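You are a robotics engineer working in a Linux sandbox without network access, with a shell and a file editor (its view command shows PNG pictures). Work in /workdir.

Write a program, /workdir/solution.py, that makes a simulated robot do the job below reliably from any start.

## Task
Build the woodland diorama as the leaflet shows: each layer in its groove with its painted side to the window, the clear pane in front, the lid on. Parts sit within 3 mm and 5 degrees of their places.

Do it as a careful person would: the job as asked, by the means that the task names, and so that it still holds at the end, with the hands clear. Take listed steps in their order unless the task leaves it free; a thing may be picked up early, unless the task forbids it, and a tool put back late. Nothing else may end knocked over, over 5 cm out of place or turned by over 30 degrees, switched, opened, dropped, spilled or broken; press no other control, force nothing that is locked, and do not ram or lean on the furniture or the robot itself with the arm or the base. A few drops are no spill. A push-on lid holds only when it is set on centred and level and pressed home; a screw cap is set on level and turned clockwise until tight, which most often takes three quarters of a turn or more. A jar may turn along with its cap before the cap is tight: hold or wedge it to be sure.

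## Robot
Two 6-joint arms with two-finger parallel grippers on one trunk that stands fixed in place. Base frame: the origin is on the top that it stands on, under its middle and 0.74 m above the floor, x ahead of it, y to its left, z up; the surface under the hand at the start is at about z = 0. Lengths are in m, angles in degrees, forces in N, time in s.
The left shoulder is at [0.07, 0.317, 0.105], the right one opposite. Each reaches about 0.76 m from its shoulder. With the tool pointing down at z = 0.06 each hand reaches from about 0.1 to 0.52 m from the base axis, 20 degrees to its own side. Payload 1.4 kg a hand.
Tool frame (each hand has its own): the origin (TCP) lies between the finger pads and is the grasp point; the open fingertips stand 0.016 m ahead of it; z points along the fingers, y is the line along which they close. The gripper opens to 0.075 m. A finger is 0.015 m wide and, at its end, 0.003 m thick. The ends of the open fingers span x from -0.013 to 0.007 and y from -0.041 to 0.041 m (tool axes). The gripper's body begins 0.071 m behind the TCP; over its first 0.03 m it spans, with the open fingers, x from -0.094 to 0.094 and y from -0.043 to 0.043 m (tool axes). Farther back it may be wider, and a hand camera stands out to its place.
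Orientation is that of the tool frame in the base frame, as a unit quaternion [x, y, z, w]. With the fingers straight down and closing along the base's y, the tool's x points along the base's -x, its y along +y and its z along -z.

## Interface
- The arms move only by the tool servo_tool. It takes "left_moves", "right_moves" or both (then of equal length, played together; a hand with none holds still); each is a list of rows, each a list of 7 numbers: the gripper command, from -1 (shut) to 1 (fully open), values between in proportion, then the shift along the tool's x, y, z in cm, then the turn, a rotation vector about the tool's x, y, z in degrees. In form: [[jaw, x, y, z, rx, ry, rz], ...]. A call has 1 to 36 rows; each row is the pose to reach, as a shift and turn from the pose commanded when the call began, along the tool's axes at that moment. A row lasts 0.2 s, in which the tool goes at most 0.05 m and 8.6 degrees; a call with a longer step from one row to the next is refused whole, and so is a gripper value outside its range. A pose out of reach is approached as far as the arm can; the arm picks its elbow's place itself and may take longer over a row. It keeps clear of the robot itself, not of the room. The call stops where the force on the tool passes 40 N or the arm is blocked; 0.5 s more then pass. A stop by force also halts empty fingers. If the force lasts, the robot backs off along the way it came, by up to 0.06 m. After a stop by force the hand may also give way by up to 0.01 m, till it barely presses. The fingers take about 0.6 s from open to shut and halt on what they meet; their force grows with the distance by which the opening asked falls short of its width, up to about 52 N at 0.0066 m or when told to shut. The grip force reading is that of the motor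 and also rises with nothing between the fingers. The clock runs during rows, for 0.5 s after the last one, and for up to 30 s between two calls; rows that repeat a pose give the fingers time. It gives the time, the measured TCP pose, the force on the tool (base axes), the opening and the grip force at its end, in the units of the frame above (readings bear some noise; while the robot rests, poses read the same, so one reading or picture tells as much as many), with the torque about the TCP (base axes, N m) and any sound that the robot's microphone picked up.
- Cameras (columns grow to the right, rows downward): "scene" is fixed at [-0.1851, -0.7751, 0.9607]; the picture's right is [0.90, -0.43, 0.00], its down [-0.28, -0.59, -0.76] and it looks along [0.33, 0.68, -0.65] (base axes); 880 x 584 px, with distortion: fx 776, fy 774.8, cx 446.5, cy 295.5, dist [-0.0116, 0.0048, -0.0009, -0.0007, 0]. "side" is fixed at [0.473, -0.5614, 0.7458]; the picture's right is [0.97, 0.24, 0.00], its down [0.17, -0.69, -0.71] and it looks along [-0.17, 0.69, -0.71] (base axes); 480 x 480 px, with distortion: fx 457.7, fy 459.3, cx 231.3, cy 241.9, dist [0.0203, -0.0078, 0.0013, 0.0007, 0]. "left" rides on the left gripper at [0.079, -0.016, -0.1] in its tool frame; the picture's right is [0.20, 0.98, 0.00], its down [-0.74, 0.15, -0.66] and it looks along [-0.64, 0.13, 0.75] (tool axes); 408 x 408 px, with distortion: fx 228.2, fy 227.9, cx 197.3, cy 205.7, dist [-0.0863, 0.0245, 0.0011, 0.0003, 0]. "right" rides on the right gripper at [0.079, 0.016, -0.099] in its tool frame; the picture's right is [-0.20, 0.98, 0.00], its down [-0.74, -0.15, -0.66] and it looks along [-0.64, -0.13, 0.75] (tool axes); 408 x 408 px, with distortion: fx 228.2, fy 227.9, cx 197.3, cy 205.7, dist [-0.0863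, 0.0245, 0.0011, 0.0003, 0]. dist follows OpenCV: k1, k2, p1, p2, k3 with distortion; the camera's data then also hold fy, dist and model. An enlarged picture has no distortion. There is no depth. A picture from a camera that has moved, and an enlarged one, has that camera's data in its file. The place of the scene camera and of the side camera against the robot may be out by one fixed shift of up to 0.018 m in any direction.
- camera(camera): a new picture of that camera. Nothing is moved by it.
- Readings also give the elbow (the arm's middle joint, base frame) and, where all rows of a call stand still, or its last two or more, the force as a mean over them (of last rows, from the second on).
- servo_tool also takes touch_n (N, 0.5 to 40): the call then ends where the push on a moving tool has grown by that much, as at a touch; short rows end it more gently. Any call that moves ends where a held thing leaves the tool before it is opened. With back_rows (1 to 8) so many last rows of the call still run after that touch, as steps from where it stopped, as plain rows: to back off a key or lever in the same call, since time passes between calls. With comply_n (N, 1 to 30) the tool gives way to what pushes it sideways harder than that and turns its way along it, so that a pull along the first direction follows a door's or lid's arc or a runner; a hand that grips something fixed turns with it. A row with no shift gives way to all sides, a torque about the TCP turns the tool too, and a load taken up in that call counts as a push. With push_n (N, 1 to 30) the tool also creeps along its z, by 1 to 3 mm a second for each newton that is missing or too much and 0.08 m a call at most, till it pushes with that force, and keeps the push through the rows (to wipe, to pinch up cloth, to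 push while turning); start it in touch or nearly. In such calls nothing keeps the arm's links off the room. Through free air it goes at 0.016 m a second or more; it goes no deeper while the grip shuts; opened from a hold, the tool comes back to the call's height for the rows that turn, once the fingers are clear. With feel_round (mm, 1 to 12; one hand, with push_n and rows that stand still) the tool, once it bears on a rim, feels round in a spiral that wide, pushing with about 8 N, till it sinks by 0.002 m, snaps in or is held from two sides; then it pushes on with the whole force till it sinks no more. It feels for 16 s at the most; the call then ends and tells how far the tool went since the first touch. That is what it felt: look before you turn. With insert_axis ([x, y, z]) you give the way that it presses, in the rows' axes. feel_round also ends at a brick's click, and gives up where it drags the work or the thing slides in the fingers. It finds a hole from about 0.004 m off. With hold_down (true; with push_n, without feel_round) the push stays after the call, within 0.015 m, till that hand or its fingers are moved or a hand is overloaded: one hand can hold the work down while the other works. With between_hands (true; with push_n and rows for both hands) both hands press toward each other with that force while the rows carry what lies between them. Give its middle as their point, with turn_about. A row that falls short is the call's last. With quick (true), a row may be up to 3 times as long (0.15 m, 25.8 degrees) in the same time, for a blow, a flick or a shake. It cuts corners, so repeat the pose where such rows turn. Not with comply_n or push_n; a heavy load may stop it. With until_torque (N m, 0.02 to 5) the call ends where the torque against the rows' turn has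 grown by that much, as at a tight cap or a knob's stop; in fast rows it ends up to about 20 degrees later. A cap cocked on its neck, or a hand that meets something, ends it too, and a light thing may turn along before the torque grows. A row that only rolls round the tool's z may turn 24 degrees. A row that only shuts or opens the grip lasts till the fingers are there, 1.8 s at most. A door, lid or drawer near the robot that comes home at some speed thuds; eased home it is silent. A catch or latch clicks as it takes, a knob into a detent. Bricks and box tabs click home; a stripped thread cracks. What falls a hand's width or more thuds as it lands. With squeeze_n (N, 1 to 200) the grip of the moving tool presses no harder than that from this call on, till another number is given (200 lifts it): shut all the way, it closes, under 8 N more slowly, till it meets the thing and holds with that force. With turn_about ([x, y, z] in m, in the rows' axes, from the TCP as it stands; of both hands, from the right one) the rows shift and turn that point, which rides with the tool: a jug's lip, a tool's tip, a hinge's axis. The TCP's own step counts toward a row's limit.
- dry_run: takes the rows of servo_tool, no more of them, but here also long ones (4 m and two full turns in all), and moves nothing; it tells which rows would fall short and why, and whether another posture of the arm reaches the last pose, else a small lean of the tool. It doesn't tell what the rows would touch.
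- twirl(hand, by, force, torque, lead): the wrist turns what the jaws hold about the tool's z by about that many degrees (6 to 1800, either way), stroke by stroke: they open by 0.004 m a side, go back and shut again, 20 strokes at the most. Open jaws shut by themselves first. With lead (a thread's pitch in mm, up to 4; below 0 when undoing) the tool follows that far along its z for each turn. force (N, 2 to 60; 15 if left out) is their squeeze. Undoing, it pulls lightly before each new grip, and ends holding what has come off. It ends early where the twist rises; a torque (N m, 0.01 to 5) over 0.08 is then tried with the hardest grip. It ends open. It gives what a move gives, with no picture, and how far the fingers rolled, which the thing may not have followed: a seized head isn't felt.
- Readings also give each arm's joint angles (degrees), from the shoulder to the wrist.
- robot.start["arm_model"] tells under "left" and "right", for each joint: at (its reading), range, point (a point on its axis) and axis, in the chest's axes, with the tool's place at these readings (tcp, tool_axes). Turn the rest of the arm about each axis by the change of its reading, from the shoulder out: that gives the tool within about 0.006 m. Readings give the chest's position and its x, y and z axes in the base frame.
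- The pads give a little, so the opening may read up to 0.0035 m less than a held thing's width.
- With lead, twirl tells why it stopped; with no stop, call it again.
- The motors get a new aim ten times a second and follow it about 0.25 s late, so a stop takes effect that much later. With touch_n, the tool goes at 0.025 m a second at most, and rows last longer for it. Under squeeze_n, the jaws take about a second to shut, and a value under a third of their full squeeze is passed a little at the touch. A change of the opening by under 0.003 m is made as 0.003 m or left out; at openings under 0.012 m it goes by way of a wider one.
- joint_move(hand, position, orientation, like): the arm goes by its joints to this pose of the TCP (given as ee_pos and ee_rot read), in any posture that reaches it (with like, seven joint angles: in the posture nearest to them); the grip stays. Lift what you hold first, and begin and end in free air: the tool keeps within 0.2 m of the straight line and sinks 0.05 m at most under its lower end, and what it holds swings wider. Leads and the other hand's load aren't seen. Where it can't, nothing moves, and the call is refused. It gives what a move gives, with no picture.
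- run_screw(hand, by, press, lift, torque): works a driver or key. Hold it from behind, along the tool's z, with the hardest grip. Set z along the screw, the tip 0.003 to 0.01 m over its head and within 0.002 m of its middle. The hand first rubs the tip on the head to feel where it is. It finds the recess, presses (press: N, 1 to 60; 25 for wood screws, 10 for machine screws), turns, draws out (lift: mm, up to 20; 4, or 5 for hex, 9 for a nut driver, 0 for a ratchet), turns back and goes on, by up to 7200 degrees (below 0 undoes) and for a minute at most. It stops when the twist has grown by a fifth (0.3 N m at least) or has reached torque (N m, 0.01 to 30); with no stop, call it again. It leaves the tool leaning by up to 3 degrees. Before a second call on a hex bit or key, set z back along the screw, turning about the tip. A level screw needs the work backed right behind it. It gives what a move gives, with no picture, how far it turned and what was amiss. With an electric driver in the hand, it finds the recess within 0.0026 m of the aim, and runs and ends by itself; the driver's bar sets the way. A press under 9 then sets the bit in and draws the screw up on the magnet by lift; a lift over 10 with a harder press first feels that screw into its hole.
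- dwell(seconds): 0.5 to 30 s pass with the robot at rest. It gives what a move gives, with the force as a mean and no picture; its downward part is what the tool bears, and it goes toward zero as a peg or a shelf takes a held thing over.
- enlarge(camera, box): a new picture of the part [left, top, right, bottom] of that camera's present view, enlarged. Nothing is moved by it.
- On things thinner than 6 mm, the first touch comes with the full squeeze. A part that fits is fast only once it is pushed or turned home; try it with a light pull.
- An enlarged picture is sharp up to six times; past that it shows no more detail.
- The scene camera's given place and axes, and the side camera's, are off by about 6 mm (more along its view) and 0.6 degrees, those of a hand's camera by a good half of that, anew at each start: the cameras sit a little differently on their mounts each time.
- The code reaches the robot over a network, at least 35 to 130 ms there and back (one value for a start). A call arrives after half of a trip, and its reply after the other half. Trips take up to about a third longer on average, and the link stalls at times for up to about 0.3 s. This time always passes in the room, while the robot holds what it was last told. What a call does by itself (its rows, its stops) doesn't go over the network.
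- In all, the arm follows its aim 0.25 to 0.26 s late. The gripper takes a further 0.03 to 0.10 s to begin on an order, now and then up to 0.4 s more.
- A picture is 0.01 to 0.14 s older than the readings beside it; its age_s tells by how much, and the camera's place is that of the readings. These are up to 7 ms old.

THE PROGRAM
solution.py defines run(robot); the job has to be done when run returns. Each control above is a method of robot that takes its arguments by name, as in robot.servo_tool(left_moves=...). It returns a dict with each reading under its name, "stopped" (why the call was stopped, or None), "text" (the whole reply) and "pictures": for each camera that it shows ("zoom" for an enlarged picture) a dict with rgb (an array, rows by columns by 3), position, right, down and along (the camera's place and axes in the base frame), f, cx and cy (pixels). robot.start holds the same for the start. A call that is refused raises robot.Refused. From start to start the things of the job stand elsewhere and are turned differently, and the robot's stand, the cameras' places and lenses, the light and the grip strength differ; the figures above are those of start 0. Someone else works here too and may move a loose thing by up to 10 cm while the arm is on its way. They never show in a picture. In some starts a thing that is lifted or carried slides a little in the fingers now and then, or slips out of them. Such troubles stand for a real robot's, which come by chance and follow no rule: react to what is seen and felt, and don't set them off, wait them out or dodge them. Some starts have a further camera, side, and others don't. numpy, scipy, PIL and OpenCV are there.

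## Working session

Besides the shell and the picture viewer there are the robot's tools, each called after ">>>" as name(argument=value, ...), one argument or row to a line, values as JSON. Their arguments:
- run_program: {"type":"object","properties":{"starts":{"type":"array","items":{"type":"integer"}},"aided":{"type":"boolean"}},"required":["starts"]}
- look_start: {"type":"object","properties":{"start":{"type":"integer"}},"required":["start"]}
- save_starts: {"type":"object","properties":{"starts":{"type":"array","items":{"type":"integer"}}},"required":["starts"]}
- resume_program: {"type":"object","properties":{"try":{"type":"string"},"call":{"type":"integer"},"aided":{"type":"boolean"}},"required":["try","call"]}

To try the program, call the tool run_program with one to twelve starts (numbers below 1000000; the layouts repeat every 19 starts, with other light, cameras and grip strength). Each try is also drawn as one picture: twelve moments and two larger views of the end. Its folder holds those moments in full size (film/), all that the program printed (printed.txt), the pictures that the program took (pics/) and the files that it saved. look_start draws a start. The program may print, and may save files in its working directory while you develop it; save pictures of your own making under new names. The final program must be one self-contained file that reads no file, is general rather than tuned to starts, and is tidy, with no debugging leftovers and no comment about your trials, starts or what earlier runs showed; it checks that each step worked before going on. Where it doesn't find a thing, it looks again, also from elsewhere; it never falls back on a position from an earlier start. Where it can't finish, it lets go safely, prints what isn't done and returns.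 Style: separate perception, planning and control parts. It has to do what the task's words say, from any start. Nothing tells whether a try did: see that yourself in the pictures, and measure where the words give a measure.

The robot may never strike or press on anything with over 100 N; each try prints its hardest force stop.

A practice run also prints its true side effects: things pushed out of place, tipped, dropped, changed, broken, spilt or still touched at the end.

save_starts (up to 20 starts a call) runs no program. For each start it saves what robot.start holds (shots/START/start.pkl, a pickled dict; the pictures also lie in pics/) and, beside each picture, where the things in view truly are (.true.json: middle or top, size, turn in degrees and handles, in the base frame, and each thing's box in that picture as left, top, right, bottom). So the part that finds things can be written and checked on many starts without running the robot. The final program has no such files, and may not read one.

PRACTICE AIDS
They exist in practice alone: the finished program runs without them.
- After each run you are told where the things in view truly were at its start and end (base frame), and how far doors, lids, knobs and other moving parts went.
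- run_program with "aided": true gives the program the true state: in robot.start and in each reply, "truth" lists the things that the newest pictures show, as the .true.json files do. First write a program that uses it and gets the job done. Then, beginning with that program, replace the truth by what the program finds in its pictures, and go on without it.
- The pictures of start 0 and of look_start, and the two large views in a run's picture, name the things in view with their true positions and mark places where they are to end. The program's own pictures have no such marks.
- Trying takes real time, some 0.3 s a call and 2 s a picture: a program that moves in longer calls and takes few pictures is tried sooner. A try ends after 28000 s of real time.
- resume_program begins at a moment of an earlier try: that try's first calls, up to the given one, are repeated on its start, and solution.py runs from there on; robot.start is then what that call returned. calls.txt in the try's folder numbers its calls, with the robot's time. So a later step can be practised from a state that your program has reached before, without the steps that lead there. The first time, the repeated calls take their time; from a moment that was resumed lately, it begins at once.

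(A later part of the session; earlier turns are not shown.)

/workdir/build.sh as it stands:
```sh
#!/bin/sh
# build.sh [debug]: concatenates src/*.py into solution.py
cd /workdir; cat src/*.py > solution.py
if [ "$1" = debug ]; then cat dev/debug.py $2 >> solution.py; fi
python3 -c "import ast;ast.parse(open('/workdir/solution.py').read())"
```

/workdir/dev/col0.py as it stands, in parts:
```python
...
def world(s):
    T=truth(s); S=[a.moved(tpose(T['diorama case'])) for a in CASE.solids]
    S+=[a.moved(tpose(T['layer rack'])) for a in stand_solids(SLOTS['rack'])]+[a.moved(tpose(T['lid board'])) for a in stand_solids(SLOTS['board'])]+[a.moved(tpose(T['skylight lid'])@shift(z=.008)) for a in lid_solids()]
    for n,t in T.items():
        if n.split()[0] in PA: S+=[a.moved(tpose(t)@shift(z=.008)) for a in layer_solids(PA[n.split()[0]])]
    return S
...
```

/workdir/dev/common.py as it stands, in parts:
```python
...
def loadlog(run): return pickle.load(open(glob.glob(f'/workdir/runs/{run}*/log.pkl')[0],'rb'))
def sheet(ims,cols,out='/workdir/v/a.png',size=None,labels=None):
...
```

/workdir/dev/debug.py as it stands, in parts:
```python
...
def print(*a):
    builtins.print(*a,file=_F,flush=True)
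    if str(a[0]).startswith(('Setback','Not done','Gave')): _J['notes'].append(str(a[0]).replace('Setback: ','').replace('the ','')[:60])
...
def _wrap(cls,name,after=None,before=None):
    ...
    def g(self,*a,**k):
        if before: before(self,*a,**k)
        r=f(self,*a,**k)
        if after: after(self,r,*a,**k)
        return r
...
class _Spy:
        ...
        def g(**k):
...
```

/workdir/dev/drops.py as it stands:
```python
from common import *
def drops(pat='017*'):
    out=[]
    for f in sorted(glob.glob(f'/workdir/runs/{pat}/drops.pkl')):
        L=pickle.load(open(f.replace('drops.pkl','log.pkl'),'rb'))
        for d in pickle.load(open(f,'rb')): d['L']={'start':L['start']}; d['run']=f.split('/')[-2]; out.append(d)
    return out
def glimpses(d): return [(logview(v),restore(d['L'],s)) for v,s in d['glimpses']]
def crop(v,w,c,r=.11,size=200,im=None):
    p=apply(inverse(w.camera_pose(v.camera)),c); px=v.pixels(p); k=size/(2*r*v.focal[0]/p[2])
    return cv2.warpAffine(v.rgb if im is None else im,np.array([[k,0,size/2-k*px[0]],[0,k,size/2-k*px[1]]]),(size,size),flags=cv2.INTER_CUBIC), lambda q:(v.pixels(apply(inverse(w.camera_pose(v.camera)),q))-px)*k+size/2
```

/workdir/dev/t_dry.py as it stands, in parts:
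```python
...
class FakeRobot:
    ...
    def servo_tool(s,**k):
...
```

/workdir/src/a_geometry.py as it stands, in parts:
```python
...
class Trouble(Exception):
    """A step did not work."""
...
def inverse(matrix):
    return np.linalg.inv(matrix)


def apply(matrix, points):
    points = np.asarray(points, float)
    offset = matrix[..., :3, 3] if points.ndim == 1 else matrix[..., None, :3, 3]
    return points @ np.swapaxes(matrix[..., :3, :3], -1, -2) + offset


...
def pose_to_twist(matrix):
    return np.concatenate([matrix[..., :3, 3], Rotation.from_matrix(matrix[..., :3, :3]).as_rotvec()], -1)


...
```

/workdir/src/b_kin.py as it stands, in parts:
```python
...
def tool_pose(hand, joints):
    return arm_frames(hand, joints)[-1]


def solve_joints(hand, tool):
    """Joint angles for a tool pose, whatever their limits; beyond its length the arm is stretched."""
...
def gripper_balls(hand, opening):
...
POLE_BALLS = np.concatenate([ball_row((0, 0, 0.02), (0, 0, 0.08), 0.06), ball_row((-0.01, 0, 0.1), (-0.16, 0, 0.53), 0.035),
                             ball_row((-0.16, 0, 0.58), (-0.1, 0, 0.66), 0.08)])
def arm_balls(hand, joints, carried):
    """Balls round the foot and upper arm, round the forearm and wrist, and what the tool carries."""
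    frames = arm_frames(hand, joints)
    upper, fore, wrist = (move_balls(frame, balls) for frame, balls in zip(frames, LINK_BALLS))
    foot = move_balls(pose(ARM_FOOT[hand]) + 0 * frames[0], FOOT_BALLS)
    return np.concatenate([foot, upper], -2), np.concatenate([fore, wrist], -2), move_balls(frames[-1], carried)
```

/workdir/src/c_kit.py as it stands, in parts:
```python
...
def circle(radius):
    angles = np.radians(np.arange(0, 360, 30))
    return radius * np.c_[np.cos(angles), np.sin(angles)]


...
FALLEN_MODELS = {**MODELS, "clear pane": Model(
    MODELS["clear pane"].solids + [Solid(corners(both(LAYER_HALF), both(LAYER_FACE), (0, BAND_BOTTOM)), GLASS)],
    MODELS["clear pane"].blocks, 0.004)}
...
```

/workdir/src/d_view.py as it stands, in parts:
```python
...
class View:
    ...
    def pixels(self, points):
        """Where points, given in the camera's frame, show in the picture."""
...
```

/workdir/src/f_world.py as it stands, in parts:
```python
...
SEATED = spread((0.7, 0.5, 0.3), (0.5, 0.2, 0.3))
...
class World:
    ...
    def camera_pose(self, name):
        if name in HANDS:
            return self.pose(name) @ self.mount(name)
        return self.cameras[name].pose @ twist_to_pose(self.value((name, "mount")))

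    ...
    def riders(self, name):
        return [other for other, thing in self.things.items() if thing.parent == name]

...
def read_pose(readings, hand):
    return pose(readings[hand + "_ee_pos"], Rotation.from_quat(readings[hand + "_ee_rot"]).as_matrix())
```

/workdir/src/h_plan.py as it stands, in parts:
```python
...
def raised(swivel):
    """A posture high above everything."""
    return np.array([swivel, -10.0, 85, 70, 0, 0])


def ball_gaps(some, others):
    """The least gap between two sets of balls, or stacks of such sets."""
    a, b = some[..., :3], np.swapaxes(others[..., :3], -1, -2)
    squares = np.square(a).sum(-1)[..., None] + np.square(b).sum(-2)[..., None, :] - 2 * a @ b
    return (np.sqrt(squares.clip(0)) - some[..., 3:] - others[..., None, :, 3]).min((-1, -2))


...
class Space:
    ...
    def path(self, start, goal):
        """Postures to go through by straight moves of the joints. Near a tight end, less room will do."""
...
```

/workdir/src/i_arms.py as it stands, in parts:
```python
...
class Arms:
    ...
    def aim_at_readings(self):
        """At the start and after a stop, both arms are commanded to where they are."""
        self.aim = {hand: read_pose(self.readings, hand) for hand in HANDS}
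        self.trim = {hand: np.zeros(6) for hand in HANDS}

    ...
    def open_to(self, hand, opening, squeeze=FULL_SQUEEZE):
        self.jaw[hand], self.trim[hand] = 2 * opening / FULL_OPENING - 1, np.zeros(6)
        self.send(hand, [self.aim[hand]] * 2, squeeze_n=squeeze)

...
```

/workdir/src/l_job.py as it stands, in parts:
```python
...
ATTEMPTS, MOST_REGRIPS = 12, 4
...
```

```bash
cd /workdir && cat > dev/x4.py <<'EOF'
# practice: parts are let go in mid-carry, and the job has to recover
_rg=np.random.default_rng(int(time.time()*1e6)%2**32); _D={'left':None,'todo':set()}
_send=Arms.send
def _dropping(a,hand,aims,**k):
    if _D['left'] is not None and a.world.riders(hand):
        if _D['left']<len(aims):
            n=_D['left']; _D['left']=None; aims=list(aims[max(0,n-30):n+2]); aims+=aims[-1:]*2
            tw=pose_to_twist(inverse(a.aim[hand])@np.array(aims)); jaw=np.full(len(aims),-1.); jaw[-5:]=.3 if 'lid' in a.world.riders(hand) else -.3
            a.readings=a.robot.servo_tool(**{hand+'_moves':np.c_[jaw,100*tw[:,:3],np.degrees(tw[:,3:])].tolist()}); a.aim[hand]=aims[-1]
            if a.readings['stopped']: a.aim_at_readings()
            a.open_to(hand,.07); a.open_to(hand,0); raise Trouble('DROP '+a.world.riders(hand)[0][:4])
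        _D['left']-=len(aims)
    return _send(a,hand,aims,**k)
Arms.send=_dropping
def _arm(h,r,n):
    if n in _D['todo']: _D['todo'].discard(n); _D['left']=int(_rg.integers(3,9))
_wrap(Hands,'pick',_arm)
class _Some(dict):
    some=None
    def __iter__(s):
        import sys
        return iter(s.some) if sys._getframe(1).f_code.co_name=='build' else dict.__iter__(s)
SEATS=_Some(SEATS); _c=set(map(str,_rg.choice(list(SEATS),3,replace=False))); SEATS.some=[n for n in SEATS if n in _c]; _D['todo']=_c; ATTEMPTS=5
EOF
./build.sh debug dev/x4.py
```

```text
(no output)
```

>>> run_program(
  starts=[0,1,2,3,5,6],
  aided=true,
)

```text
start 0: the program ran to its end; ended at 813 s after 339 calls; force stops 1, the hardest at 43 N; side effects: none; picture: runs/019_start0/film.png
truly, at the start (base frame, m): diorama case middle [0.358, 0.141, 0.062], turned -93.0 degrees; blue sky layer middle [0.339, 0.395, 0.058], turned -103.0 degrees; purple mountain layer middle [0.207, 0.426, 0.058], turned -103.0 degrees; teal hill layer middle [0.258, -0.196, 0.058], turned -106.0 degrees; green fir layer middle [0.427, 0.374, 0.058], turned -103.0 degrees; yellow fence layer middle [0.295, 0.406, 0.058], turned -103.0 degrees; red toadstool layer middle [0.383, 0.385, 0.058], turned -103.0 degrees; black bough layer middle [0.251, 0.416, 0.058], turned -103.0 degrees; clear pane middle [0.218, -0.185, 0.058], turned -106.0 degrees; skylight lid middle [0.375, -0.229, 0.036], turned -106.0 degrees; lid board middle [0.335, -0.218, 0.014], turned -106.0 degrees; layer rack middle [0.317, 0.4, 0.014], turned -103.0 degrees; floral paper pad middle [0.63, -0.325, 0.006], turned -88.0 degrees; door lever middle [-0.111, 0.772, 0.281], turned to -0.0 degrees (shut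 0.0, open 40.0); diorama leaflet middle [0.633, 0.05, 0.133], turned -90.0 degrees
truly, at the end (base frame, m): diorama case middle [0.266, 0.154, 0.062], turned -93.0 degrees; blue sky layer middle [0.339, 0.395, 0.058], turned -103.0 degrees; purple mountain layer middle [0.316, 0.152, 0.072], turned -93.0 degrees; teal hill layer middle [0.258, -0.196, 0.058], turned -106.0 degrees; green fir layer middle [0.426, 0.375, 0.058], turned -103.0 degrees; yellow fence layer middle [0.295, 0.406, 0.058], turned -103.0 degrees; red toadstool layer middle [0.383, 0.385, 0.058], turned -103.0 degrees; black bough layer middle [0.216, 0.156, 0.072], turned -93.0 degrees; clear pane middle [0.174, -0.045, 0.002], turned 80.0 degrees; skylight lid middle [0.375, -0.229, 0.036], turned -106.0 degrees; layer rack middle [0.318, 0.4, 0.014], turned -103.0 degrees; lid board middle [0.335, -0.218, 0.014], turned -106.0 degrees; floral paper pad middle [0.63, -0.325, 0.006], turned -88.0 degrees; ledger paper pad middle [0.63, 0.56, 0.006], turned -93.0 degrees
truly, parts that move: door lever turns from 0 (shut) to 40 (open) degrees: -0 at the start, -0 to -0 on the way, -0 at the end
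done=2 real=1017 cpu=246 calls=339 DROP purp. | fingers missed purple layer. | left arm was stopped: stopped in row 8 (left hand): force on | DROP blac. | DROP clea. | fingers cannot get at clear pane. | fingers cannot get at clear pane. | fingers cannot get at clear pane. | fingers cannot get at clear pane. | Gave up: clear pane could not be put in place. Not in place:

start 1: the program ran to its end; ended at 597 s after 279 calls; force stops 0; side effects: none; picture: runs/019_start1/film.png
truly, at the start (base frame, m): diorama case middle [0.3, 0.125, 0.062], turned -66.0 degrees; blue sky layer middle [0.333, 0.415, 0.058], turned -97.0 degrees; purple mountain layer middle [0.199, 0.431, 0.058], turned -97.0 degrees; teal hill layer middle [0.269, -0.213, 0.058], turned -96.0 degrees; green fir layer middle [0.423, 0.404, 0.058], turned -97.0 degrees; yellow fence layer middle [0.289, 0.42, 0.058], turned -97.0 degrees; red toadstool layer middle [0.378, 0.409, 0.058], turned -97.0 degrees; black bough layer middle [0.244, 0.426, 0.058], turned -97.0 degrees; clear pane middle [0.228, -0.209, 0.058], turned -96.0 degrees; skylight lid middle [0.391, -0.226, 0.036], turned -96.0 degrees; lid board middle [0.349, -0.222, 0.014], turned -96.0 degrees; layer rack middle [0.311, 0.418, 0.014], turned -97.0 degrees; floral paper pad middle [0.63, -0.325, 0.006], turned -88.0 degrees; door lever middle [-0.111, 0.772, 0.281], turned to -0.0 degrees (shut 0.0, open 40.0); diorama leaflet middle [0.622, 0.05, 0.133], turned -89.0 degrees
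truly, at the end (base frame, m): diorama case middle [0.3, 0.126, 0.062], turned -66.0 degrees; blue sky layer middle [0.333, 0.415, 0.058], turned -97.0 degrees; purple mountain layer middle [0.199, 0.431, 0.058], turned -97.0 degrees; teal hill layer middle [0.328, 0.138, 0.072], turned -66.0 degrees; green fir layer middle [0.423, 0.404, 0.058], turned -97.0 degrees; yellow fence layer middle [0.289, 0.42, 0.058], turned -97.0 degrees; red toadstool layer middle [0.273, 0.114, 0.072], turned -66.0 degrees; black bough layer middle [0.244, 0.426, 0.058], turned -97.0 degrees; clear pane middle [0.228, -0.209, 0.058], turned -96.0 degrees; skylight lid middle [0.3, 0.126, 0.125], turned -66.0 degrees; layer rack middle [0.311, 0.418, 0.014], turned -97.0 degrees; lid board middle [0.349, -0.222, 0.014], turned -96.0 degrees; floral paper pad middle [0.63, -0.325, 0.006], turned -88.0 degrees; ledger paper pad middle [0.63, 0.56, 0.006], turned -93.0 degrees
truly, parts that move: door lever turns from 0 (shut) to 40 (open) degrees: -0 at the start, -0 to -0 on the way, -0 at the end
done=3 real=728 cpu=139 calls=279 DROP teal. | DROP red . | DROP lid.

start 2: the program ran to its end; ended at 1331 s after 422 calls; force stops 0; side effects: none; picture: runs/019_start2/film.png
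truly, at the start (base frame, m): diorama case middle [0.261, -0.261, 0.062], turned -119.0 degrees; blue sky layer middle [0.265, 0.12, 0.058], turned -87.0 degrees; purple mountain layer middle [0.13, 0.114, 0.058], turned -87.0 degrees; teal hill layer middle [0.151, -0.528, 0.058], turned -92.0 degrees; green fir layer middle [0.355, 0.125, 0.058], turned -87.0 degrees; yellow fence layer middle [0.22, 0.118, 0.058], turned -87.0 degrees; red toadstool layer middle [0.31, 0.122, 0.058], turned -87.0 degrees; black bough layer middle [0.175, 0.116, 0.058], turned -87.0 degrees; clear pane middle [0.109, -0.527, 0.058], turned -92.0 degrees; skylight lid middle [0.273, -0.533, 0.036], turned -92.0 degrees; diorama leaflet middle [0.519, -0.247, 0.133], turned -93.0 degrees; ledger paper pad middle [0.53, 0.26, 0.006], turned -93.0 degrees; layer rack middle [0.243, 0.119, 0.014], turned -87.0 degrees; lid board middle [0.231, -0.532, 0.014], turned -92.0 degrees; floral paper pad middle [0.53, -0.625, 0.006], turned -88.0 degrees
truly, at the end (base frame, m): diorama case middle [0.261, -0.261, 0.062], turned -119.0 degrees; blue sky layer middle [0.264, 0.121, 0.058], turned -87.0 degrees; purple mountain layer middle [0.13, 0.114, 0.058], turned -87.0 degrees; teal hill layer middle [0.151, -0.528, 0.058], turned -92.0 degrees; green fir layer middle [0.271, -0.265, 0.072], turned -119.0 degrees; yellow fence layer middle [0.253, -0.256, 0.072], turned -118.0 degrees; red toadstool layer middle [0.235, -0.247, 0.072], turned -119.0 degrees; black bough layer middle [0.175, 0.116, 0.058], turned -87.0 degrees; clear pane middle [0.109, -0.527, 0.058], turned -92.0 degrees; skylight lid middle [0.273, -0.533, 0.036], turned -92.0 degrees; diorama leaflet middle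 [0.519, -0.247, 0.133], turned -93.0 degrees; ledger paper pad middle [0.53, 0.26, 0.006], turned -93.0 degrees; lid board middle [0.231, -0.532, 0.014], turned -92.0 degrees; layer rack middle [0.243, 0.119, 0.014], turned -87.0 degrees; floral paper pad middle [0.53, -0.625, 0.006], turned -88.0 degrees
done=3 real=1903 cpu=767 calls=422 DROP gree. | DROP yell. | DROP red .

start 3: the program ran to its end; ended at 544 s after 255 calls; force stops 0; side effects: none; picture: runs/019_start3/film.png
truly, at the start (base frame, m): diorama case middle [0.274, 0.119, 0.062], turned -62.0 degrees; blue sky layer middle [0.36, 0.37, 0.058], turned -86.0 degrees; purple mountain layer middle [0.226, 0.361, 0.058], turned -86.0 degrees; teal hill layer middle [0.258, -0.228, 0.058], turned -79.0 degrees; green fir layer middle [0.45, 0.376, 0.058], turned -86.0 degrees; yellow fence layer middle [0.315, 0.367, 0.058], turned -86.0 degrees; red toadstool layer middle [0.405, 0.373, 0.058], turned -86.0 degrees; black bough layer middle [0.27, 0.364, 0.058], turned -86.0 degrees; clear pane middle [0.217, -0.236, 0.058], turned -79.0 degrees; skylight lid middle [0.378, -0.205, 0.036], turned -79.0 degrees; lid board middle [0.337, -0.213, 0.014], turned -79.0 degrees; layer rack middle [0.338, 0.368, 0.014], turned -86.0 degrees; floral paper pad middle [0.63, -0.325, 0.006], turned -88.0 degrees; door lever middle [-0.111, 0.772, 0.281], turned to -0.0 degrees (shut 0.0, open 40.0)
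truly, at the end (base frame, m): diorama case middle [0.274, 0.119, 0.062], turned -62.0 degrees; blue sky layer middle [0.36, 0.37, 0.058], turned -86.0 degrees; purple mountain layer middle [0.226, 0.361, 0.058], turned -86.0 degrees; teal hill layer middle [0.258, -0.228, 0.058], turned -79.0 degrees; green fir layer middle [0.282, 0.125, 0.072], turned -62.0 degrees; yellow fence layer middle [0.316, 0.367, 0.058], turned -86.0 degrees; red toadstool layer middle [0.406, 0.373, 0.058], turned -86.0 degrees; black bough layer middle [0.271, 0.364, 0.058], turned -86.0 degrees; clear pane middle [0.212, 0.086, 0.072], turned 118.0 degrees; skylight lid middle [0.274, 0.12, 0.125], turned -62.0 degrees; layer rack middle [0.338, 0.368, 0.014], turned -86.0 degrees; lid board middle [0.337, -0.213, 0.014], turned -79.0 degrees; diorama leaflet middle [0.618, 0.158, 0.133], turned -93.0 degrees; floral paper pad middle [0.63, -0.325, 0.006], turned -88.0 degrees; ledger paper pad middle [0.63, 0.56, 0.006], turned -93.0 degrees
truly, parts that move: door lever turns from 0 (shut) to 40 (open) degrees: -0 at the start, -0 to -0 on the way, -0 at the end
done=3 real=641 cpu=135 calls=255 DROP gree. | DROP clea. | DROP lid.

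start 5: the program ran to its end; ended at 615 s after 284 calls; force stops 0; side effects: none; picture: runs/019_start5/film.png
truly, at the start (base frame, m): diorama case middle [0.275, -0.209, 0.062], turned -79.0 degrees; blue sky layer middle [0.294, 0.157, 0.058], turned -82.0 degrees; purple mountain layer middle [0.16, 0.138, 0.058], turned -82.0 degrees; teal hill layer middle [0.191, -0.445, 0.058], turned -98.0 degrees; green fir layer middle [0.383, 0.17, 0.058], turned -82.0 degrees; yellow fence layer middle [0.249, 0.151, 0.058], turned -82.0 degrees; red toadstool layer middle [0.338, 0.163, 0.058], turned -82.0 degrees; black bough layer middle [0.205, 0.145, 0.058], turned -82.0 degrees; clear pane middle [0.149, -0.439, 0.058], turned -98.0 degrees; skylight lid middle [0.311, -0.462, 0.036], turned -98.0 degrees; diorama leaflet middle [0.577, -0.165, 0.133], turned -88.0 degrees; ledger paper pad middle [0.58, 0.31, 0.006], turned -93.0 degrees; layer rack middle [0.272, 0.154, 0.014], turned -82.0 degrees; lid board middle [0.27, -0.456, 0.014], turned -98.0 degrees; floral paper pad middle [0.58, -0.575, 0.006], turned -88.0 degrees
truly, at the end (base frame, m): diorama case middle [0.275, -0.209, 0.062], turned -79.0 degrees; blue sky layer middle [0.294, 0.157, 0.058], turned -82.0 degrees; purple mountain layer middle [0.324, -0.199, 0.072], turned -79.0 degrees; teal hill layer middle [0.191, -0.445, 0.058], turned -98.0 degrees; green fir layer middle [0.382, 0.17, 0.058], turned -82.0 degrees; yellow fence layer middle [0.265, -0.211, 0.072], turned -79.0 degrees; red toadstool layer middle [0.338, 0.163, 0.058], turned -82.0 degrees; black bough layer middle [0.204, 0.144, 0.058], turned -82.0 degrees; clear pane middle [0.149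, -0.439, 0.058], turned -98.0 degrees; skylight lid middle [0.275, -0.21, 0.125], turned -79.0 degrees; lid board middle [0.27, -0.456, 0.014], turned -98.0 degrees; layer rack middle [0.271, 0.154, 0.014], turned -82.0 degrees; diorama leaflet middle [0.577, -0.165, 0.133], turned -88.0 degrees; ledger paper pad middle [0.58, 0.31, 0.006], turned -93.0 degrees; floral paper pad middle [0.58, -0.575, 0.006], turned -88.0 degrees
done=3 real=791 cpu=152 calls=284 DROP purp. | DROP yell. | DROP lid.

start 6: the program ran to its end; ended at 724 s after 307 calls; force stops 0; side effects: none; picture: runs/019_start6/film.png
truly, at the start (base frame, m): diorama case middle [0.365, 0.133, 0.062], turned -93.0 degrees; blue sky layer middle [0.355, 0.412, 0.058], turned -103.0 degrees; purple mountain layer middle [0.224, 0.443, 0.058], turned -103.0 degrees; teal hill layer middle [0.253, -0.211, 0.058], turned -109.0 degrees; green fir layer middle [0.443, 0.391, 0.058], turned -103.0 degrees; yellow fence layer middle [0.312, 0.423, 0.058], turned -103.0 degrees; red toadstool layer middle [0.399, 0.401, 0.058], turned -103.0 degrees; black bough layer middle [0.268, 0.432, 0.058], turned -103.0 degrees; clear pane middle [0.213, -0.198, 0.058], turned -109.0 degrees; skylight lid middle [0.369, -0.25, 0.036], turned -109.0 degrees; lid board middle [0.329, -0.237, 0.014], turned -109.0 degrees; floral paper pad middle [0.63, -0.325, 0.006], turned -88.0 degrees; layer rack middle [0.334, 0.417, 0.014], turned -103.0 degrees; door lever middle [-0.111, 0.772, 0.281], turned to -0.0 degrees (shut 0.0, open 40.0)
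truly, at the end (base frame, m): diorama case middle [0.365, 0.133, 0.062], turned -93.0 degrees; blue sky layer middle [0.355, 0.412, 0.058], turned -103.0 degrees; purple mountain layer middle [0.415, 0.131, 0.072], turned -93.0 degrees; teal hill layer middle [0.395, 0.132, 0.072], turned -93.0 degrees; green fir layer middle [0.443, 0.391, 0.058], turned -103.0 degrees; yellow fence layer middle [0.312, 0.423, 0.058], turned -103.0 degrees; red toadstool layer middle [0.399, 0.402, 0.058], turned -103.0 degrees; black bough layer middle [0.27, 0.433, 0.058], turned -103.0 degrees; clear pane middle [0.364, -0.055, 0.002], turned -101.0 degrees; skylight lid middle [0.369, -0.25, 0.036], turned -109.0 degrees; layer rack middle [0.334, 0.417, 0.014], turned -103.0 degrees; lid board middle [0.329, -0.237, 0.014], turned -109.0 degrees; floral paper pad middle [0.63, -0.325, 0.006], turned -88.0 degrees; diorama leaflet middle [0.632, 0.094, 0.133], turned -90.0 degrees; ledger paper pad middle [0.63, 0.56, 0.006], turned -93.0 degrees
truly, parts that move: door lever turns from 0 (shut) to 40 (open) degrees: -0 at the start, -0 to -0 on the way, -0 at the end
done=2 real=890 cpu=213 calls=307 DROP purp. | DROP teal. | DROP clea. | fingers cannot get at clear pane. | fingers cannot get at clear pane. | fingers cannot get at clear pane. | fingers cannot get at clear pane. | Gave up: clear pane could not be put in place. Not in place:
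```

```bash
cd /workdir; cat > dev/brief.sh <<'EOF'
grep -E "^(Setback|Gave|find_|pick_up|hand_over|set_down|stand_up|Traceback|[A-Za-z]*Error)|FIND|RESCUE|SEATED" "$@" | sed -E 's/ +/ /g; s/ layer//; s/real=//; s/ middle//' | cut -c1-150
EOF
sh dev/brief.sh runs/019_start2/debug.txt; echo; sh dev/brief.sh runs/019_start0/debug.txt | head -32
```

```text
Setback: DROP gree.
find_fallen ['green'] t=65.5 76 call=30
 FIND#0 green OnGround 4 score -0.05 [ 353.7 -141.7 13.9] y [-0.27, 0.1, 0.96] z [0.95, -0.16, 0.28]
 FIND#1 green OnGround 8 score -0.02 [383. -59. 78.4] y [-0.79, 0.61, 0.07] z [-0.43, -0.64, 0.64]
 FIND#2 green OnGround 12 score -0.01 [ 354.5 -223.4 110.4] y [-0.11, -0.99, 0.09] z [0.82, -0.04, 0.57]
 FIND#3 green OnGround 12 score -0.01 [ 393.9 -167.7 79.1] y [-0.8, -0.59, 0.08] z [0.52, -0.62, 0.59]
 FIND#4 green OnGround 4 score -0.04 [ 366.4 -146.6 1. ] y [-0.26, 0.24, 0.93] z [0.95, -0.1, 0.29]
 FIND#5 green OnGround 8 score -0.01 [ 399. -103. 78.1] y [0.88, -0.46, 0.11] z [0.33, 0.76, 0.56]
 FIND#6 green OnGround 12 score -0.01 [380.1 -47.5 81.1] y [-0.9, 0.43, -0.02] z [-0.37, -0.76, 0.54]
 FIND#7 green OnGround 12 score -0.05 [ 374.3 -145.1 -16.1] y [-0.47, 0.09, 0.88] z [-0.87, 0.11, -0.48]
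 FIND#8 green OnGround 4 score -0.05 [ 132.4 -165. 6.5] y [-0.15, 0.23, 0.96] z [0.8, -0.55, 0.26]
 FIND#9 green OnGround 8 score -0.02 [ 189.6 -209. 98.2] y [-0.87, 0.5, -0.03] z [-0.44, -0.73, 0.53]
 FIND#10 green OnGround 12 score -0.05 [ 126.3 -173.4 3.2] y [-0.26, -0.02, 0.97] z [0.56, 0.81, 0.17]
 FIND#11 green OnGround 12 score -0.04 [ 122.3 -180.9 0.1] y [-0.2, 0.06, 0.98] z [-0.96, -0.21, -0.18]
 FIND#12 green OnGround 4 score 0.01 [ 511.9 -605.6 11.4] y [-0.09, -0.07, -0.99] z [-1.0, 0.02, 0.09]
 FIND#13 green OnGround 8 score 0.00 [ 515.6 -648.8 5.8] y [-0.08, -0.0, -1.0] z [-1.0, -0.02, 0.08]
 FIND#14 green OnGround 12 score 0.01 [ 514.2 -649.1 7.8] y [-0.09, 0.0, -1.0] z [-1.0, -0.03, 0.09]
 FIND#15 green OnGround 4 score -0.00 [ 59.2 -258.9 8.4] y [0.14, -0.01, 0.99] z [0.99, -0.04, -0.14]
 FIND#16 green OnGround 8 score -0.01 [ 60.2 -259.8 6.9] y [0.12, -0.0, 0.99] z [0.99, -0.01, -0.12]
 FIND#17 green OnGround 4 score 0.09 [282.3 -79.6 1.3] y [-0.0, 0.0, 1.0] z [-0.87, 0.5, -0.01]
 FIND#18 green OnGround 8 score 0.07 [282.2 -80.4 1.1] y [-0.0, -0.0, 1.0] z [-0.87, 0.49, -0.0]
pick_up ['green'] t=543.8 904 call=136
 RESCUE 4.0 right open0.042 tip[44 -2 87] pitch0 p3 lift[ 0 0 13]
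find_in_fingers ['green', 'right'] t=586.5 929 call=148
 FIND#19 green InFingers 5 score 0.17 [ 211.9 -144.3 401.6] y [-0.27, -0.81, -0.52] z [-0.24, 0.57, -0.78] [ 2.7 1.2 -2.7 1. -1.5 0.5]
hand_over ['green'] t=607.5 958 call=160
 SEATED green [0. 0. 0. 0. 0. 0.]
Setback: DROP yell.
find_fallen ['yellow'] t=703.4 1055 call=209
 FIND#20 yellow OnGround 4 score 0.16 [338.8 -45.5 7. ] y [0.03, 0.15, -0.99] z [-0.99, 0.17, -0.0]
 FIND#21 yellow OnGround 8 score 0.17 [341.1 -38. 3.7] y [-0.06, 0.03, -1.0] z [0.98, -0.21, -0.06]
pick_up ['yellow'] t=754.0 1178 call=225
 RESCUE 2.3 left open0.042 tip[-36 7 9] pitch0 p0 lift[0 0 6]
find_in_fingers ['yellow', 'left'] t=798.1 1200 call=238
 FIND#22 yellow InFingers 5 score 0.15 [299.9 138.1 400.5] y [0.27, -0.95, 0.15] z [-0.51, -0.01, 0.86] [ 0.5 1.9 3.1 0.3 -1.1 -0.5]
hand_over ['yellow'] t=817.1 1230 call=250
 SEATED yellow [0. 0. 0. 0. 0. 0.]
Setback: DROP red .
find_fallen ['red'] t=901.5 1313 call=296
 FIND#23 red OnGround 4 score 0.04 [268.2 58.4 15.3] y [0.98, -0.19, 0.05] z [-0.12, -0.79, -0.6]
 FIND#24 red OnGround 8 score 0.02 [292.8 52.5 49.6] y [0.76, -0.35, 0.55] z [-0.52, 0.17, 0.83]
 FIND#25 red OnGround 12 score 0.03 [265.8 54.5 21.3] y [0.97, -0.21, 0.06] z [-0.14, -0.8, -0.58]
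 FIND#26 red OnGround 4 score -0.00 [248.8 15.7 -32.8] y [0.6, -0.38, -0.7] z [-0.43, -0.9, 0.12]
 FIND#27 red OnGround 8 score 0.01 [273.1 58.7 11.1] y [1.0, 0.06, 0.05] z [0.07, -0.84, -0.53]
 FIND#28 red OnGround 12 score -0.01 [312.1 -16.1 79.9] y [0.12, 0.99, 0.08] z [-0.84, 0.06, 0.54]
 FIND#29 red OnGround 12 score -0.01 [314.5 -5.5 80.3] y [0.39, 0.92, 0.0] z [-0.73, 0.31, 0.6]
 FIND#30 red OnGround 4 score 0.05 [285.4 41. 54.7] y [0.77, -0.34, 0.55] z [-0.52, 0.19, 0.84]
 FIND#31 red OnGround 8 score 0.11 [286.8 40.6 50.5] y [0.76, -0.34, 0.55] z [-0.51, 0.21, 0.84]
pick_up ['red'] t=1169.7 1754 call=347
 RESCUE 0.6 left open0.02 tip[ 4 0 78] pitch0 p0 lift[ 0 0 13]
find_in_fingers ['red', 'left'] t=1223.6 1777 call=359
 FIND#32 red InFingers 5 score 0.34 [279.8 134.7 253.1] y [0.3, 0.77, -0.56] z [-0.67, 0.59, 0.45] [-1. -2.7 2.1 0.5 0.4 1.2]
hand_over ['red'] t=1239.4 1803 call=371
hand_over ['red'] t=1269.8 1832 call=385
 SEATED red [0. 0. 0. 0. 0. 0.]

Setback: DROP purp.
find_fallen ['purple'] t=64.0 84 call=30
 FIND#0 purple OnGround 4 score 0.10 [164.2 344. 17. ] y [-0.06, -0.24, 0.97] z [-0.97, 0.23, -0.01]
 FIND#1 purple OnGround 8 score 0.15 [164. 344.4 17.1] y [-0.06, -0.23, 0.97] z [-0.97, 0.23, -0.0]
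pick_up ['purple'] t=117.3 209 call=49
 RESCUE 4.4 left open0.042 tip[ 3 -6 87] pitch0 p0 lift[0 0 9]
Setback: the fingers missed the purple.
find_fallen ['purple'] t=159.3 225 call=65
 FIND#2 purple OnGround 4 score 0.18 [163.1 343.9 17. ] y [-0.05, -0.22, 0.97] z [-0.97, 0.23, -0.0]
Setback: the left arm was stopped: stopped in row 8 (left hand): the force on the tool passed its limit at 43 N (the readings are from after the stop)
find_fallen ['purple'] t=186.2 254 call=76
 FIND#3 purple OnGround 4 score 0.25 [162.4 343.8 17.5] y [-0.03, -0.24, 0.97] z [-0.97, 0.23, 0.02]
 FIND#4 purple OnGround 8 score 0.22 [162.2 343.9 17.2] y [-0.05, -0.23, 0.97] z [-0.97, 0.23, 0.0]
pick_up ['purple'] t=220.4 319 call=94
 RESCUE 4.0 left open0.042 tip[-14 -5 87] pitch0 p0 lift[0 0 9]
find_in_fingers ['purple', 'left'] t=264.8 339 call=108
 FIND#5 purple InFingers 5 score 0.36 [226.9 127.5 390. ] y [-0.11, 0.99, -0.08] z [0.52, 0.13, 0.84] [-4.6 -8.5 -1. -1.1 0.3 -4.4]
hand_over ['purple'] t=285.1 371 call=120
 SEATED purple [0. 0. 0. 0. 0. 0.]
hand_over ['black'] t=381.5 484 call=165
Setback: DROP blac.
find_fallen ['black'] t=393.0 501 call=170
 FIND#6 black OnGround 4 score 0.15 [341.1 338. 94.7] y [-0.08, -0.87, 0.49] z [-0.87, 0.3, 0.39]
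 FIND#7 black OnGround 8 score 0.18 [341.2 338.2 94.1] y [-0.08, -0.86, 0.51] z [-0.86, 0.31, 0.4]
pick_up ['black'] t=439.1 589 call=189
 RESCUE 0.9 left open0.02 tip[-41 0 76] pitch2 p0 lift[ 0 0 13]
find_in_fingers ['black', 'left'] t=487.8 622 call=204
 FIND#8 black InFingers 5 score 0.14 [416.5 146.8 368.2] y [-0.48, -0.84, 0.25] z [-0.87, 0.48, -0.08] [-0.3 -0.1 1.9 -0.4 -0.7 0.3]
hand_over ['black'] t=502.5 663 call=216
 SEATED black [0. 0. 0. 0. 0. 0.]
Setback: DROP clea.
find_fallen ['clear pane'] t=590.3 773 call=264
```

```bash
cd /workdir && awk '/^pick_up/{c++} c==1' runs/019_start0/debug.txt | grep -v "fit#.* \(case\|rack\|board\|leaflet\)" | sed -E 's/ +/ /g' | cut -c1-170 | head -36; cat > dev/v_find.py <<'EOF'
from drops import *
run=sys.argv[1]; F=pickle.load(open(f'/workdir/runs/{run}/finds.pkl','rb')); L=loadlog(run); ims=[]
for a in sys.argv[2:]:
    f=F[int(a)]; f['L']=L; print(a,f['name'],f['site'])
    for v,w in glimpses(f)[-4:]:
        im=v.rgb.copy(); m=FALLEN_MODELS[f['name']]
        for p in v.pixels(apply(inverse(w.camera_pose(v.camera))@f['found'][0],m.points[::3])):
            if np.abs(p).max()<5000: cv2.circle(im,tuple(np.int32(p).tolist()),1,(255,0,255),-1)
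        ims.append(cv2.resize(im,(380,int(380*im.shape[0]/im.shape[1])),interpolation=cv2.INTER_AREA))
sheet(ims,4)
EOF
cd dev; python3 v_find.py 019_start2 0 23 24
```

```text
pick_up ['purple layer'] t=117.3 real=209 call=49
 RESCUE 4.4 left open0.042 tip[ 3 -6 87] pitch0 p0 lift[0 0 9]
 call50 right rows12 lag [ 0.1 0.1 0.4 -0.8 -0.4 -0.5] strain 3.0 F [-0.4, -0.7, 1.1] w 0.0 
 call51 left rows2 lag [ 0.2 -0.2 0. 0.4 -0.5 -0.3] strain 1.8 F [0.4, -0.1, -1.0] w 0.0423 
 call52 left rows21 lag [ 0.1 0. 0.1 0.3 -0.5 -0.6] strain 2.3 F [0.0, 1.5, 0.7] w 0.0423 
 fit#90 left purple layer 0.71 n216 c0.98/217 [ 2.5 1.3 1.7 -0.3 0. -0.1]
 fit#91 right purple layer 0.65 n215 c0.93/199 [-0.1 -0.4 0.8 0. 0. 0.3]
 call55 left rows6 lag [-0.5 0.9 4.3 -5.3 -0.4 -0.6] strain 20.8 F [-0.5, 0.7, 1.3] w 0.0423 
 TEXT left hand out of reach, approached as far as the arm can: row 2 (row 2: the arm would meet the robot's body; short by 0.007 m and 0.0 degrees)
 fit#92 left purple layer 0.71 n214 c0.98/216 [-0.3 -0.4 0.2 0. 0.1 -0.2]
 fit#93 right purple layer 0.66 n207 c0.94/201 [0. 0.1 0. 0. 0. 0.1]
 call58 left rows3 lag [-0.8 1.3 6.2 -7.2 -0.6 -0.7] strain 29.7 F [0.2, -0.1, 1.2] w 0.0423 
 TEXT left hand out of reach, approached as far as the arm can: row 1 (row 1: the arm would meet the robot's body; short by 0.009 m and 1.0 degrees)
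 call59 left rows3 lag [-1.1 1.6 8.2 -9.2 -0.7 -0.7] strain 38.8 F [0.6, 0.4, 0.6] w 0.0423 
 TEXT left hand out of reach, approached as far as the arm can: row 1 (row 1: the arm would meet the robot's body; short by 0.01 m and 0.0 degrees)
 call60 left rows3 lag [ -1.2 1.9 10.2 -11.2 -0.8 -0.8] strain 47.9 F [0.1, 0.0, 0.9] w 0.0423 
 TEXT left hand out of reach, approached as far as the arm can: row 1 (row 1: the arm would meet the robot's body; short by 0.009 m and 0.0 degrees)
 call61 left rows3 lag [ -1.4 2.2 12.1 -13.1 -0.9 -0.8] strain 56.7 F [0.3, 0.3, 0.4] w 0.0423 
 TEXT left hand out of reach, approached as far as the arm can: row 1 (row 1: the arm would meet the robot's body; short by 0.009 m and 0.0 degrees)
 settled 19.4 in 4
 call62 left rows12 lag [ -2. 3.4 19.5 -22.3 -0.4 -0.9] strain 90.2 F [0.1, 0.3, 1.5] w 0.0423 
 TEXT left hand out of reach, approached as far as the arm can: row 2 (row 2: the arm would meet the robot's body; short by 0.004 m and 1.0 degrees)
 call63 left rows2 lag [ -1.9 3.5 19.4 -22.1 -0.4 -0.8] strain 90.2 F [1.1, 1.0, 0.6] w 0.0 
 call64 left rows2 lag [ -2. 3.2 19.5 -22.2 -0.4 -1. ] strain 90.1 F [0.0, 0.0, -0.2] w 0.0417 
 call65 left rows11 lag [ -0.8 -4.3 18.1 -11.3 0.2 1.1] strain 71.7 F [-1.0, -0.9, 0.2] w 0.0417 
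 TEXT left hand out of reach, approached as far as the arm can: row 3 (row 3: joint 4 at its end (1 is at the shoulder); short by 0.003 m and 0.0 degrees)
Setback: the fingers missed the purple layer.
take_stock ['purple layer'] t=159.3 real=225 call=65
find_fallen ['purple layer'] t=159.3 real=225 call=65
 call66 left rows18 lag [-47.4 4.7 -32.2 -18.9 4. 21.2] strain 255.0 F [-0.1, -2.0, -0.8] w 0.0417 
 TEXT left hand out of reach, approached as far as the arm can: row 1 (row 1: joint 4 at its end (1 is at the shoulder); short by 0.025 m and 2.0 degrees)
 call67 left rows2 lag [-47.6 4.6 -32.2 -18.9 4. 21.2] strain 255.3 F [-0.1, 0.4, -0.2] w 0.0 
 call68 right rows21 lag [ 0.1 -0.1 -0. 0.6 -0.6 -0.3] strain 3.1 F [2.0, -0.9, 0.9] w 0.0 
 call69 right rows2 lag [ 0.1 -0.1 -0. 0.6 -0.7 -0.3] strain 2.9 F [1.5, 0.1, 1.0] w 0.0 
search_site ['purple layer'] t=167.2 real=230 call=69
 call70 left rows27 lag [-31.5 -27.4 -8.9 -20.8 -6.4 -65.8] strain 219.6 F [1.3, -0.3, 0.9] w 0.0 
0 green layer [ 0.312 -0.213  0.   ]
23 red layer [ 0.295  -0.0676  0.    ]
24 red layer [ 0.295  -0.0676  0.    ]
```

View /workdir/v/a.png

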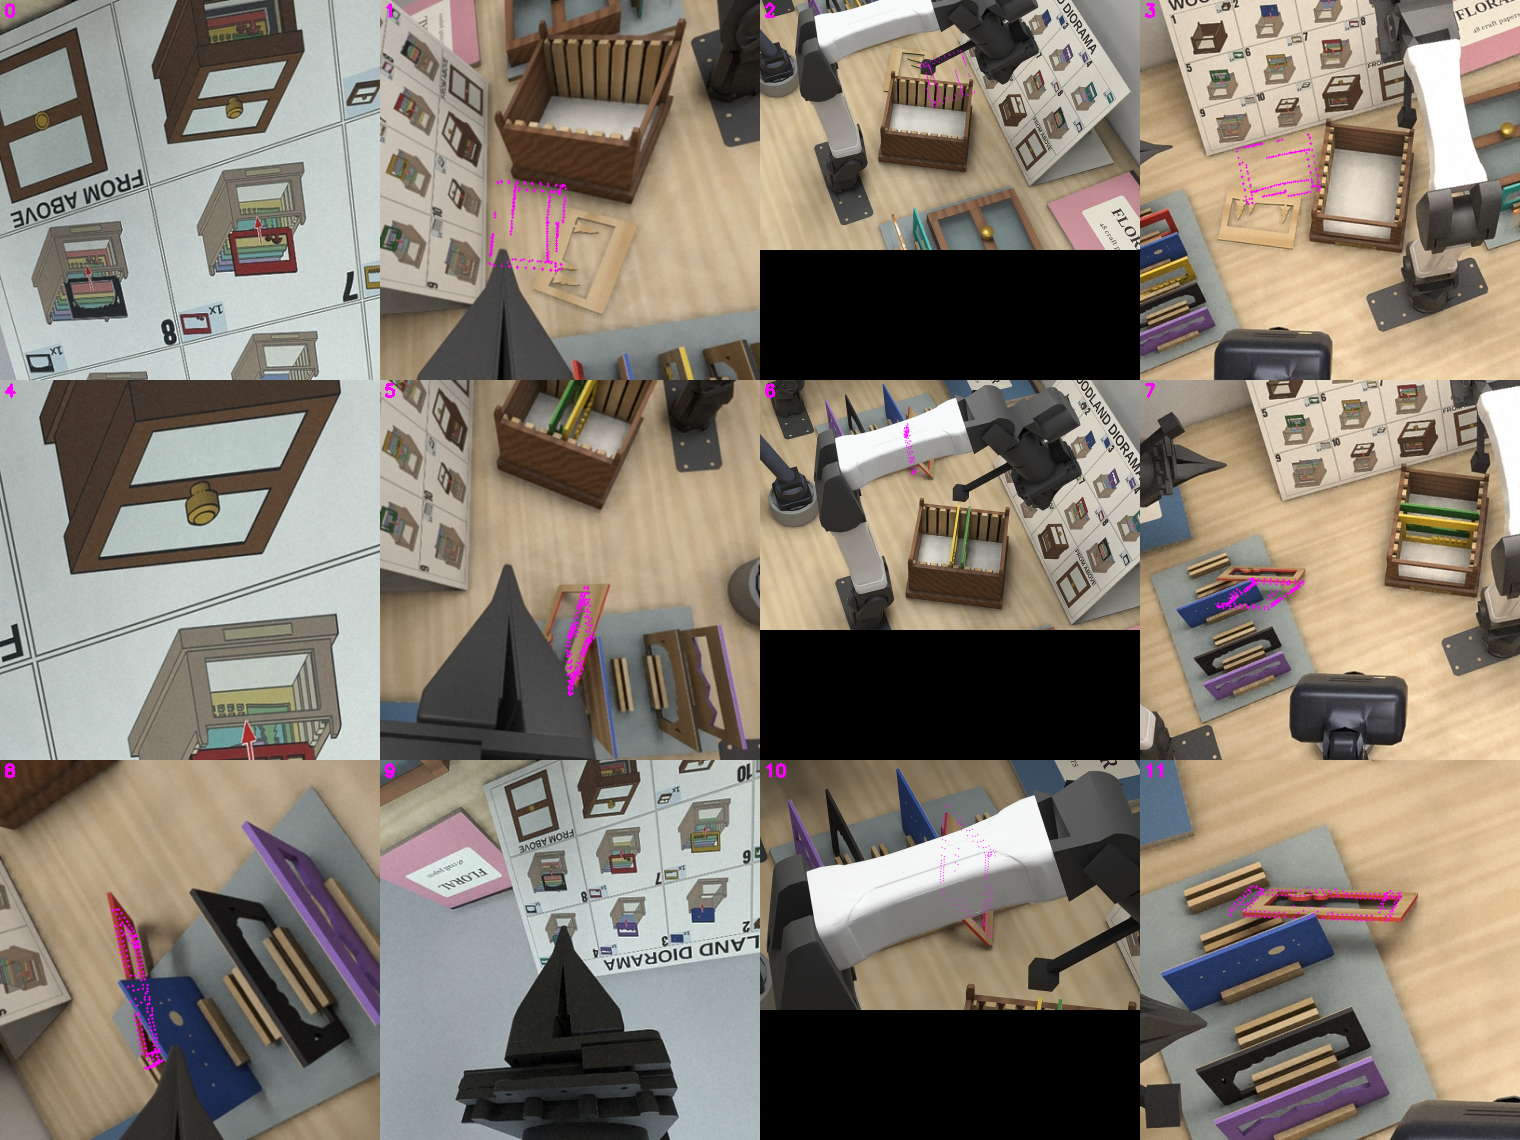

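```bash
cd /workdir && grep -h "TEXT" runs/01[3-9]*/debug.txt | sed -E 's/[0-9.]+/N/g; s/(left|right)//g' | cut -c1-200 | sort | uniq -c | sort -rn | head -12; grep -c "out of reach" runs/01[3-9]*/debug.txt | grep -v ":0"; sed -n 55,56p runs/019_start0/calls.txt | cut -c1-300; cd dev; cat > /tmp/t.py <<'EOF'
import sys; sys.path.insert(0,'/workdir/dev')
from common import *
L=loadlog('019_start0')
for k,aim,z,n in L['calls']:
    if n in (52,55,58,61,62,65,66):
        q=solve_joints('left',read_pose(z,'left')); g=gripper_balls('left',.042); u,f,t=arm_balls('left',q,g)
        d=np.linalg.norm(t[:,None,:3]-u[None,:,:3],axis=2)-t[:,3:]-u[:,3]; i,j=np.unravel_index(d.argmin(),d.shape)
        print(n,q.round(1),d.min().round(4),g[i],u[j],ball_gaps(np.r_[t,f],POLE_BALLS).round(3),ball_gaps(f[-3:],u).round(3))
for q in raised(0),np.array([0,-20,80,70,0,0.]),np.array([0,-22,85,70,0,0.]),np.array([0,-25,85,75,0,0.]):
    b=np.concatenate(arm_balls('left',q,gripper_balls('left',0.))); t=arm_balls('left',q,gripper_balls('left',0.))[2]; print(q,tool_pose('left',q)[:3,3],(t[:,2]-t[:,3]).min(),(b[:,0]-b[:,3]).min(),(b[:,0]+b[:,3]).max(),(b[:,2]+b[:,3]).max())
EOF
python3 /tmp/t.py
```

```text
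    148       TEXT stops so far: N, the hardest at N N
     42       TEXT hardest press of base, trunk or arm so far: N N / stops so far: N
     38       TEXT heard: thud
      6       TEXT  hand out of reach, approached as far as the arm can: row N (row N: the arm would meet the robot's body; short by N m and N degrees)
      5       TEXT stopped in row N ( hand): the held thing  the tool; the commanded pose is now the measured one
      4       TEXT  hand out of reach, approached as far as the arm can: row N (row N: the arm would meet the other arm; short by N m and N degrees)
      3       TEXT  hand out of reach, approached as far as the arm can: row N (row N: the arm can't take that pose from this posture; short by N m and N degrees)
      3       TEXT  hand out of reach, approached as far as the arm can: row N (row N: joint N at its end (N is at the shoulder); short by N m and N degrees)
      2       TEXT the  forearm leant on something, up to N N / hardest press of base, trunk or arm so far: N N / stops so far: N / stopped in row N ( hand): the arm was blocked (forearm on something outside)
      2       TEXT the  forearm leant on something, up to N N / hardest press of base, trunk or arm so far: N N / stops so far: N
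      2       TEXT heard: thud, thud
      2       TEXT heard: thud / stopped in row N ( hand): the held thing  the tool; the commanded pose is now the measured one
runs/018_start1/debug.txt:8
runs/019_start0/debug.txt:9
55 148.8 s servo_tool
56 148.9 s enlarge
52 [ 55.5 -18.7 134.9  74.2  -1.1 -19.6] 0.0116 [ 0.088 -0.018 -0.11   0.027] [0.0618 0.3026 0.1547 0.045 ] 0.248 0.128
55 [ 55.4 -18.9 136.8  73.1  -1.  -20.2] 0.0086 [ 0.088 -0.018 -0.11   0.027] [0.0617 0.3024 0.1547 0.045 ] 0.248 0.124
58 [ 55.4 -18.9 136.8  72.9  -1.  -20.2] 0.0084 [ 0.088 -0.018 -0.11   0.027] [0.0617 0.3025 0.1547 0.045 ] 0.248 0.123
61 [ 55.4 -18.9 136.9  72.9  -1.  -20.2] 0.0082 [ 0.088 -0.018 -0.11   0.027] [0.0617 0.3024 0.1547 0.045 ] 0.248 0.123
62 [ 55.4 -18.9 136.9  72.9  -1.  -20.2] 0.0082 [ 0.088 -0.018 -0.11   0.027] [0.0617 0.3024 0.1547 0.045 ] 0.248 0.123
65 [ 56.4 -14.7 117.   86.2  -1.1 -20.4] 0.0383 [ 0.088 -0.018 -0.11   0.027] [0.0489 0.2833 0.2573 0.045 ] 0.261 0.148
66 [ 56.4 -14.2 116.3  87.3  -1.1 -20.5] 0.0378 [ 0.088 -0.018 -0.11   0.027] [0.0497 0.2844 0.2577 0.045 ] 0.264 0.148
[  0. -10.  85.  70.   0.   0.] [0.3571 0.3    0.2643] 0.24946421724752593 -0.02584311890406961 0.401890565153694 0.5303554624226846
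[  0. -20.  80.  70.   0.   0.] [0.3277 0.3    0.3394] 0.315667284080685 -0.07029331783797654 0.34607689535980224 0.5762380811175194
[  0. -22.  85.  70.   0.   0.] [0.3179 0.3    0.3184] 0.3020615265632488 -0.07889614066180077 0.3416506263376862 0.5609452617398231
[  0. -25.  85.  75.   0.   0.] [0.2894 0.3    0.3177] 0.3041755068332352 -0.09157122109954466 0.3167237724735469 0.563726780004742
```

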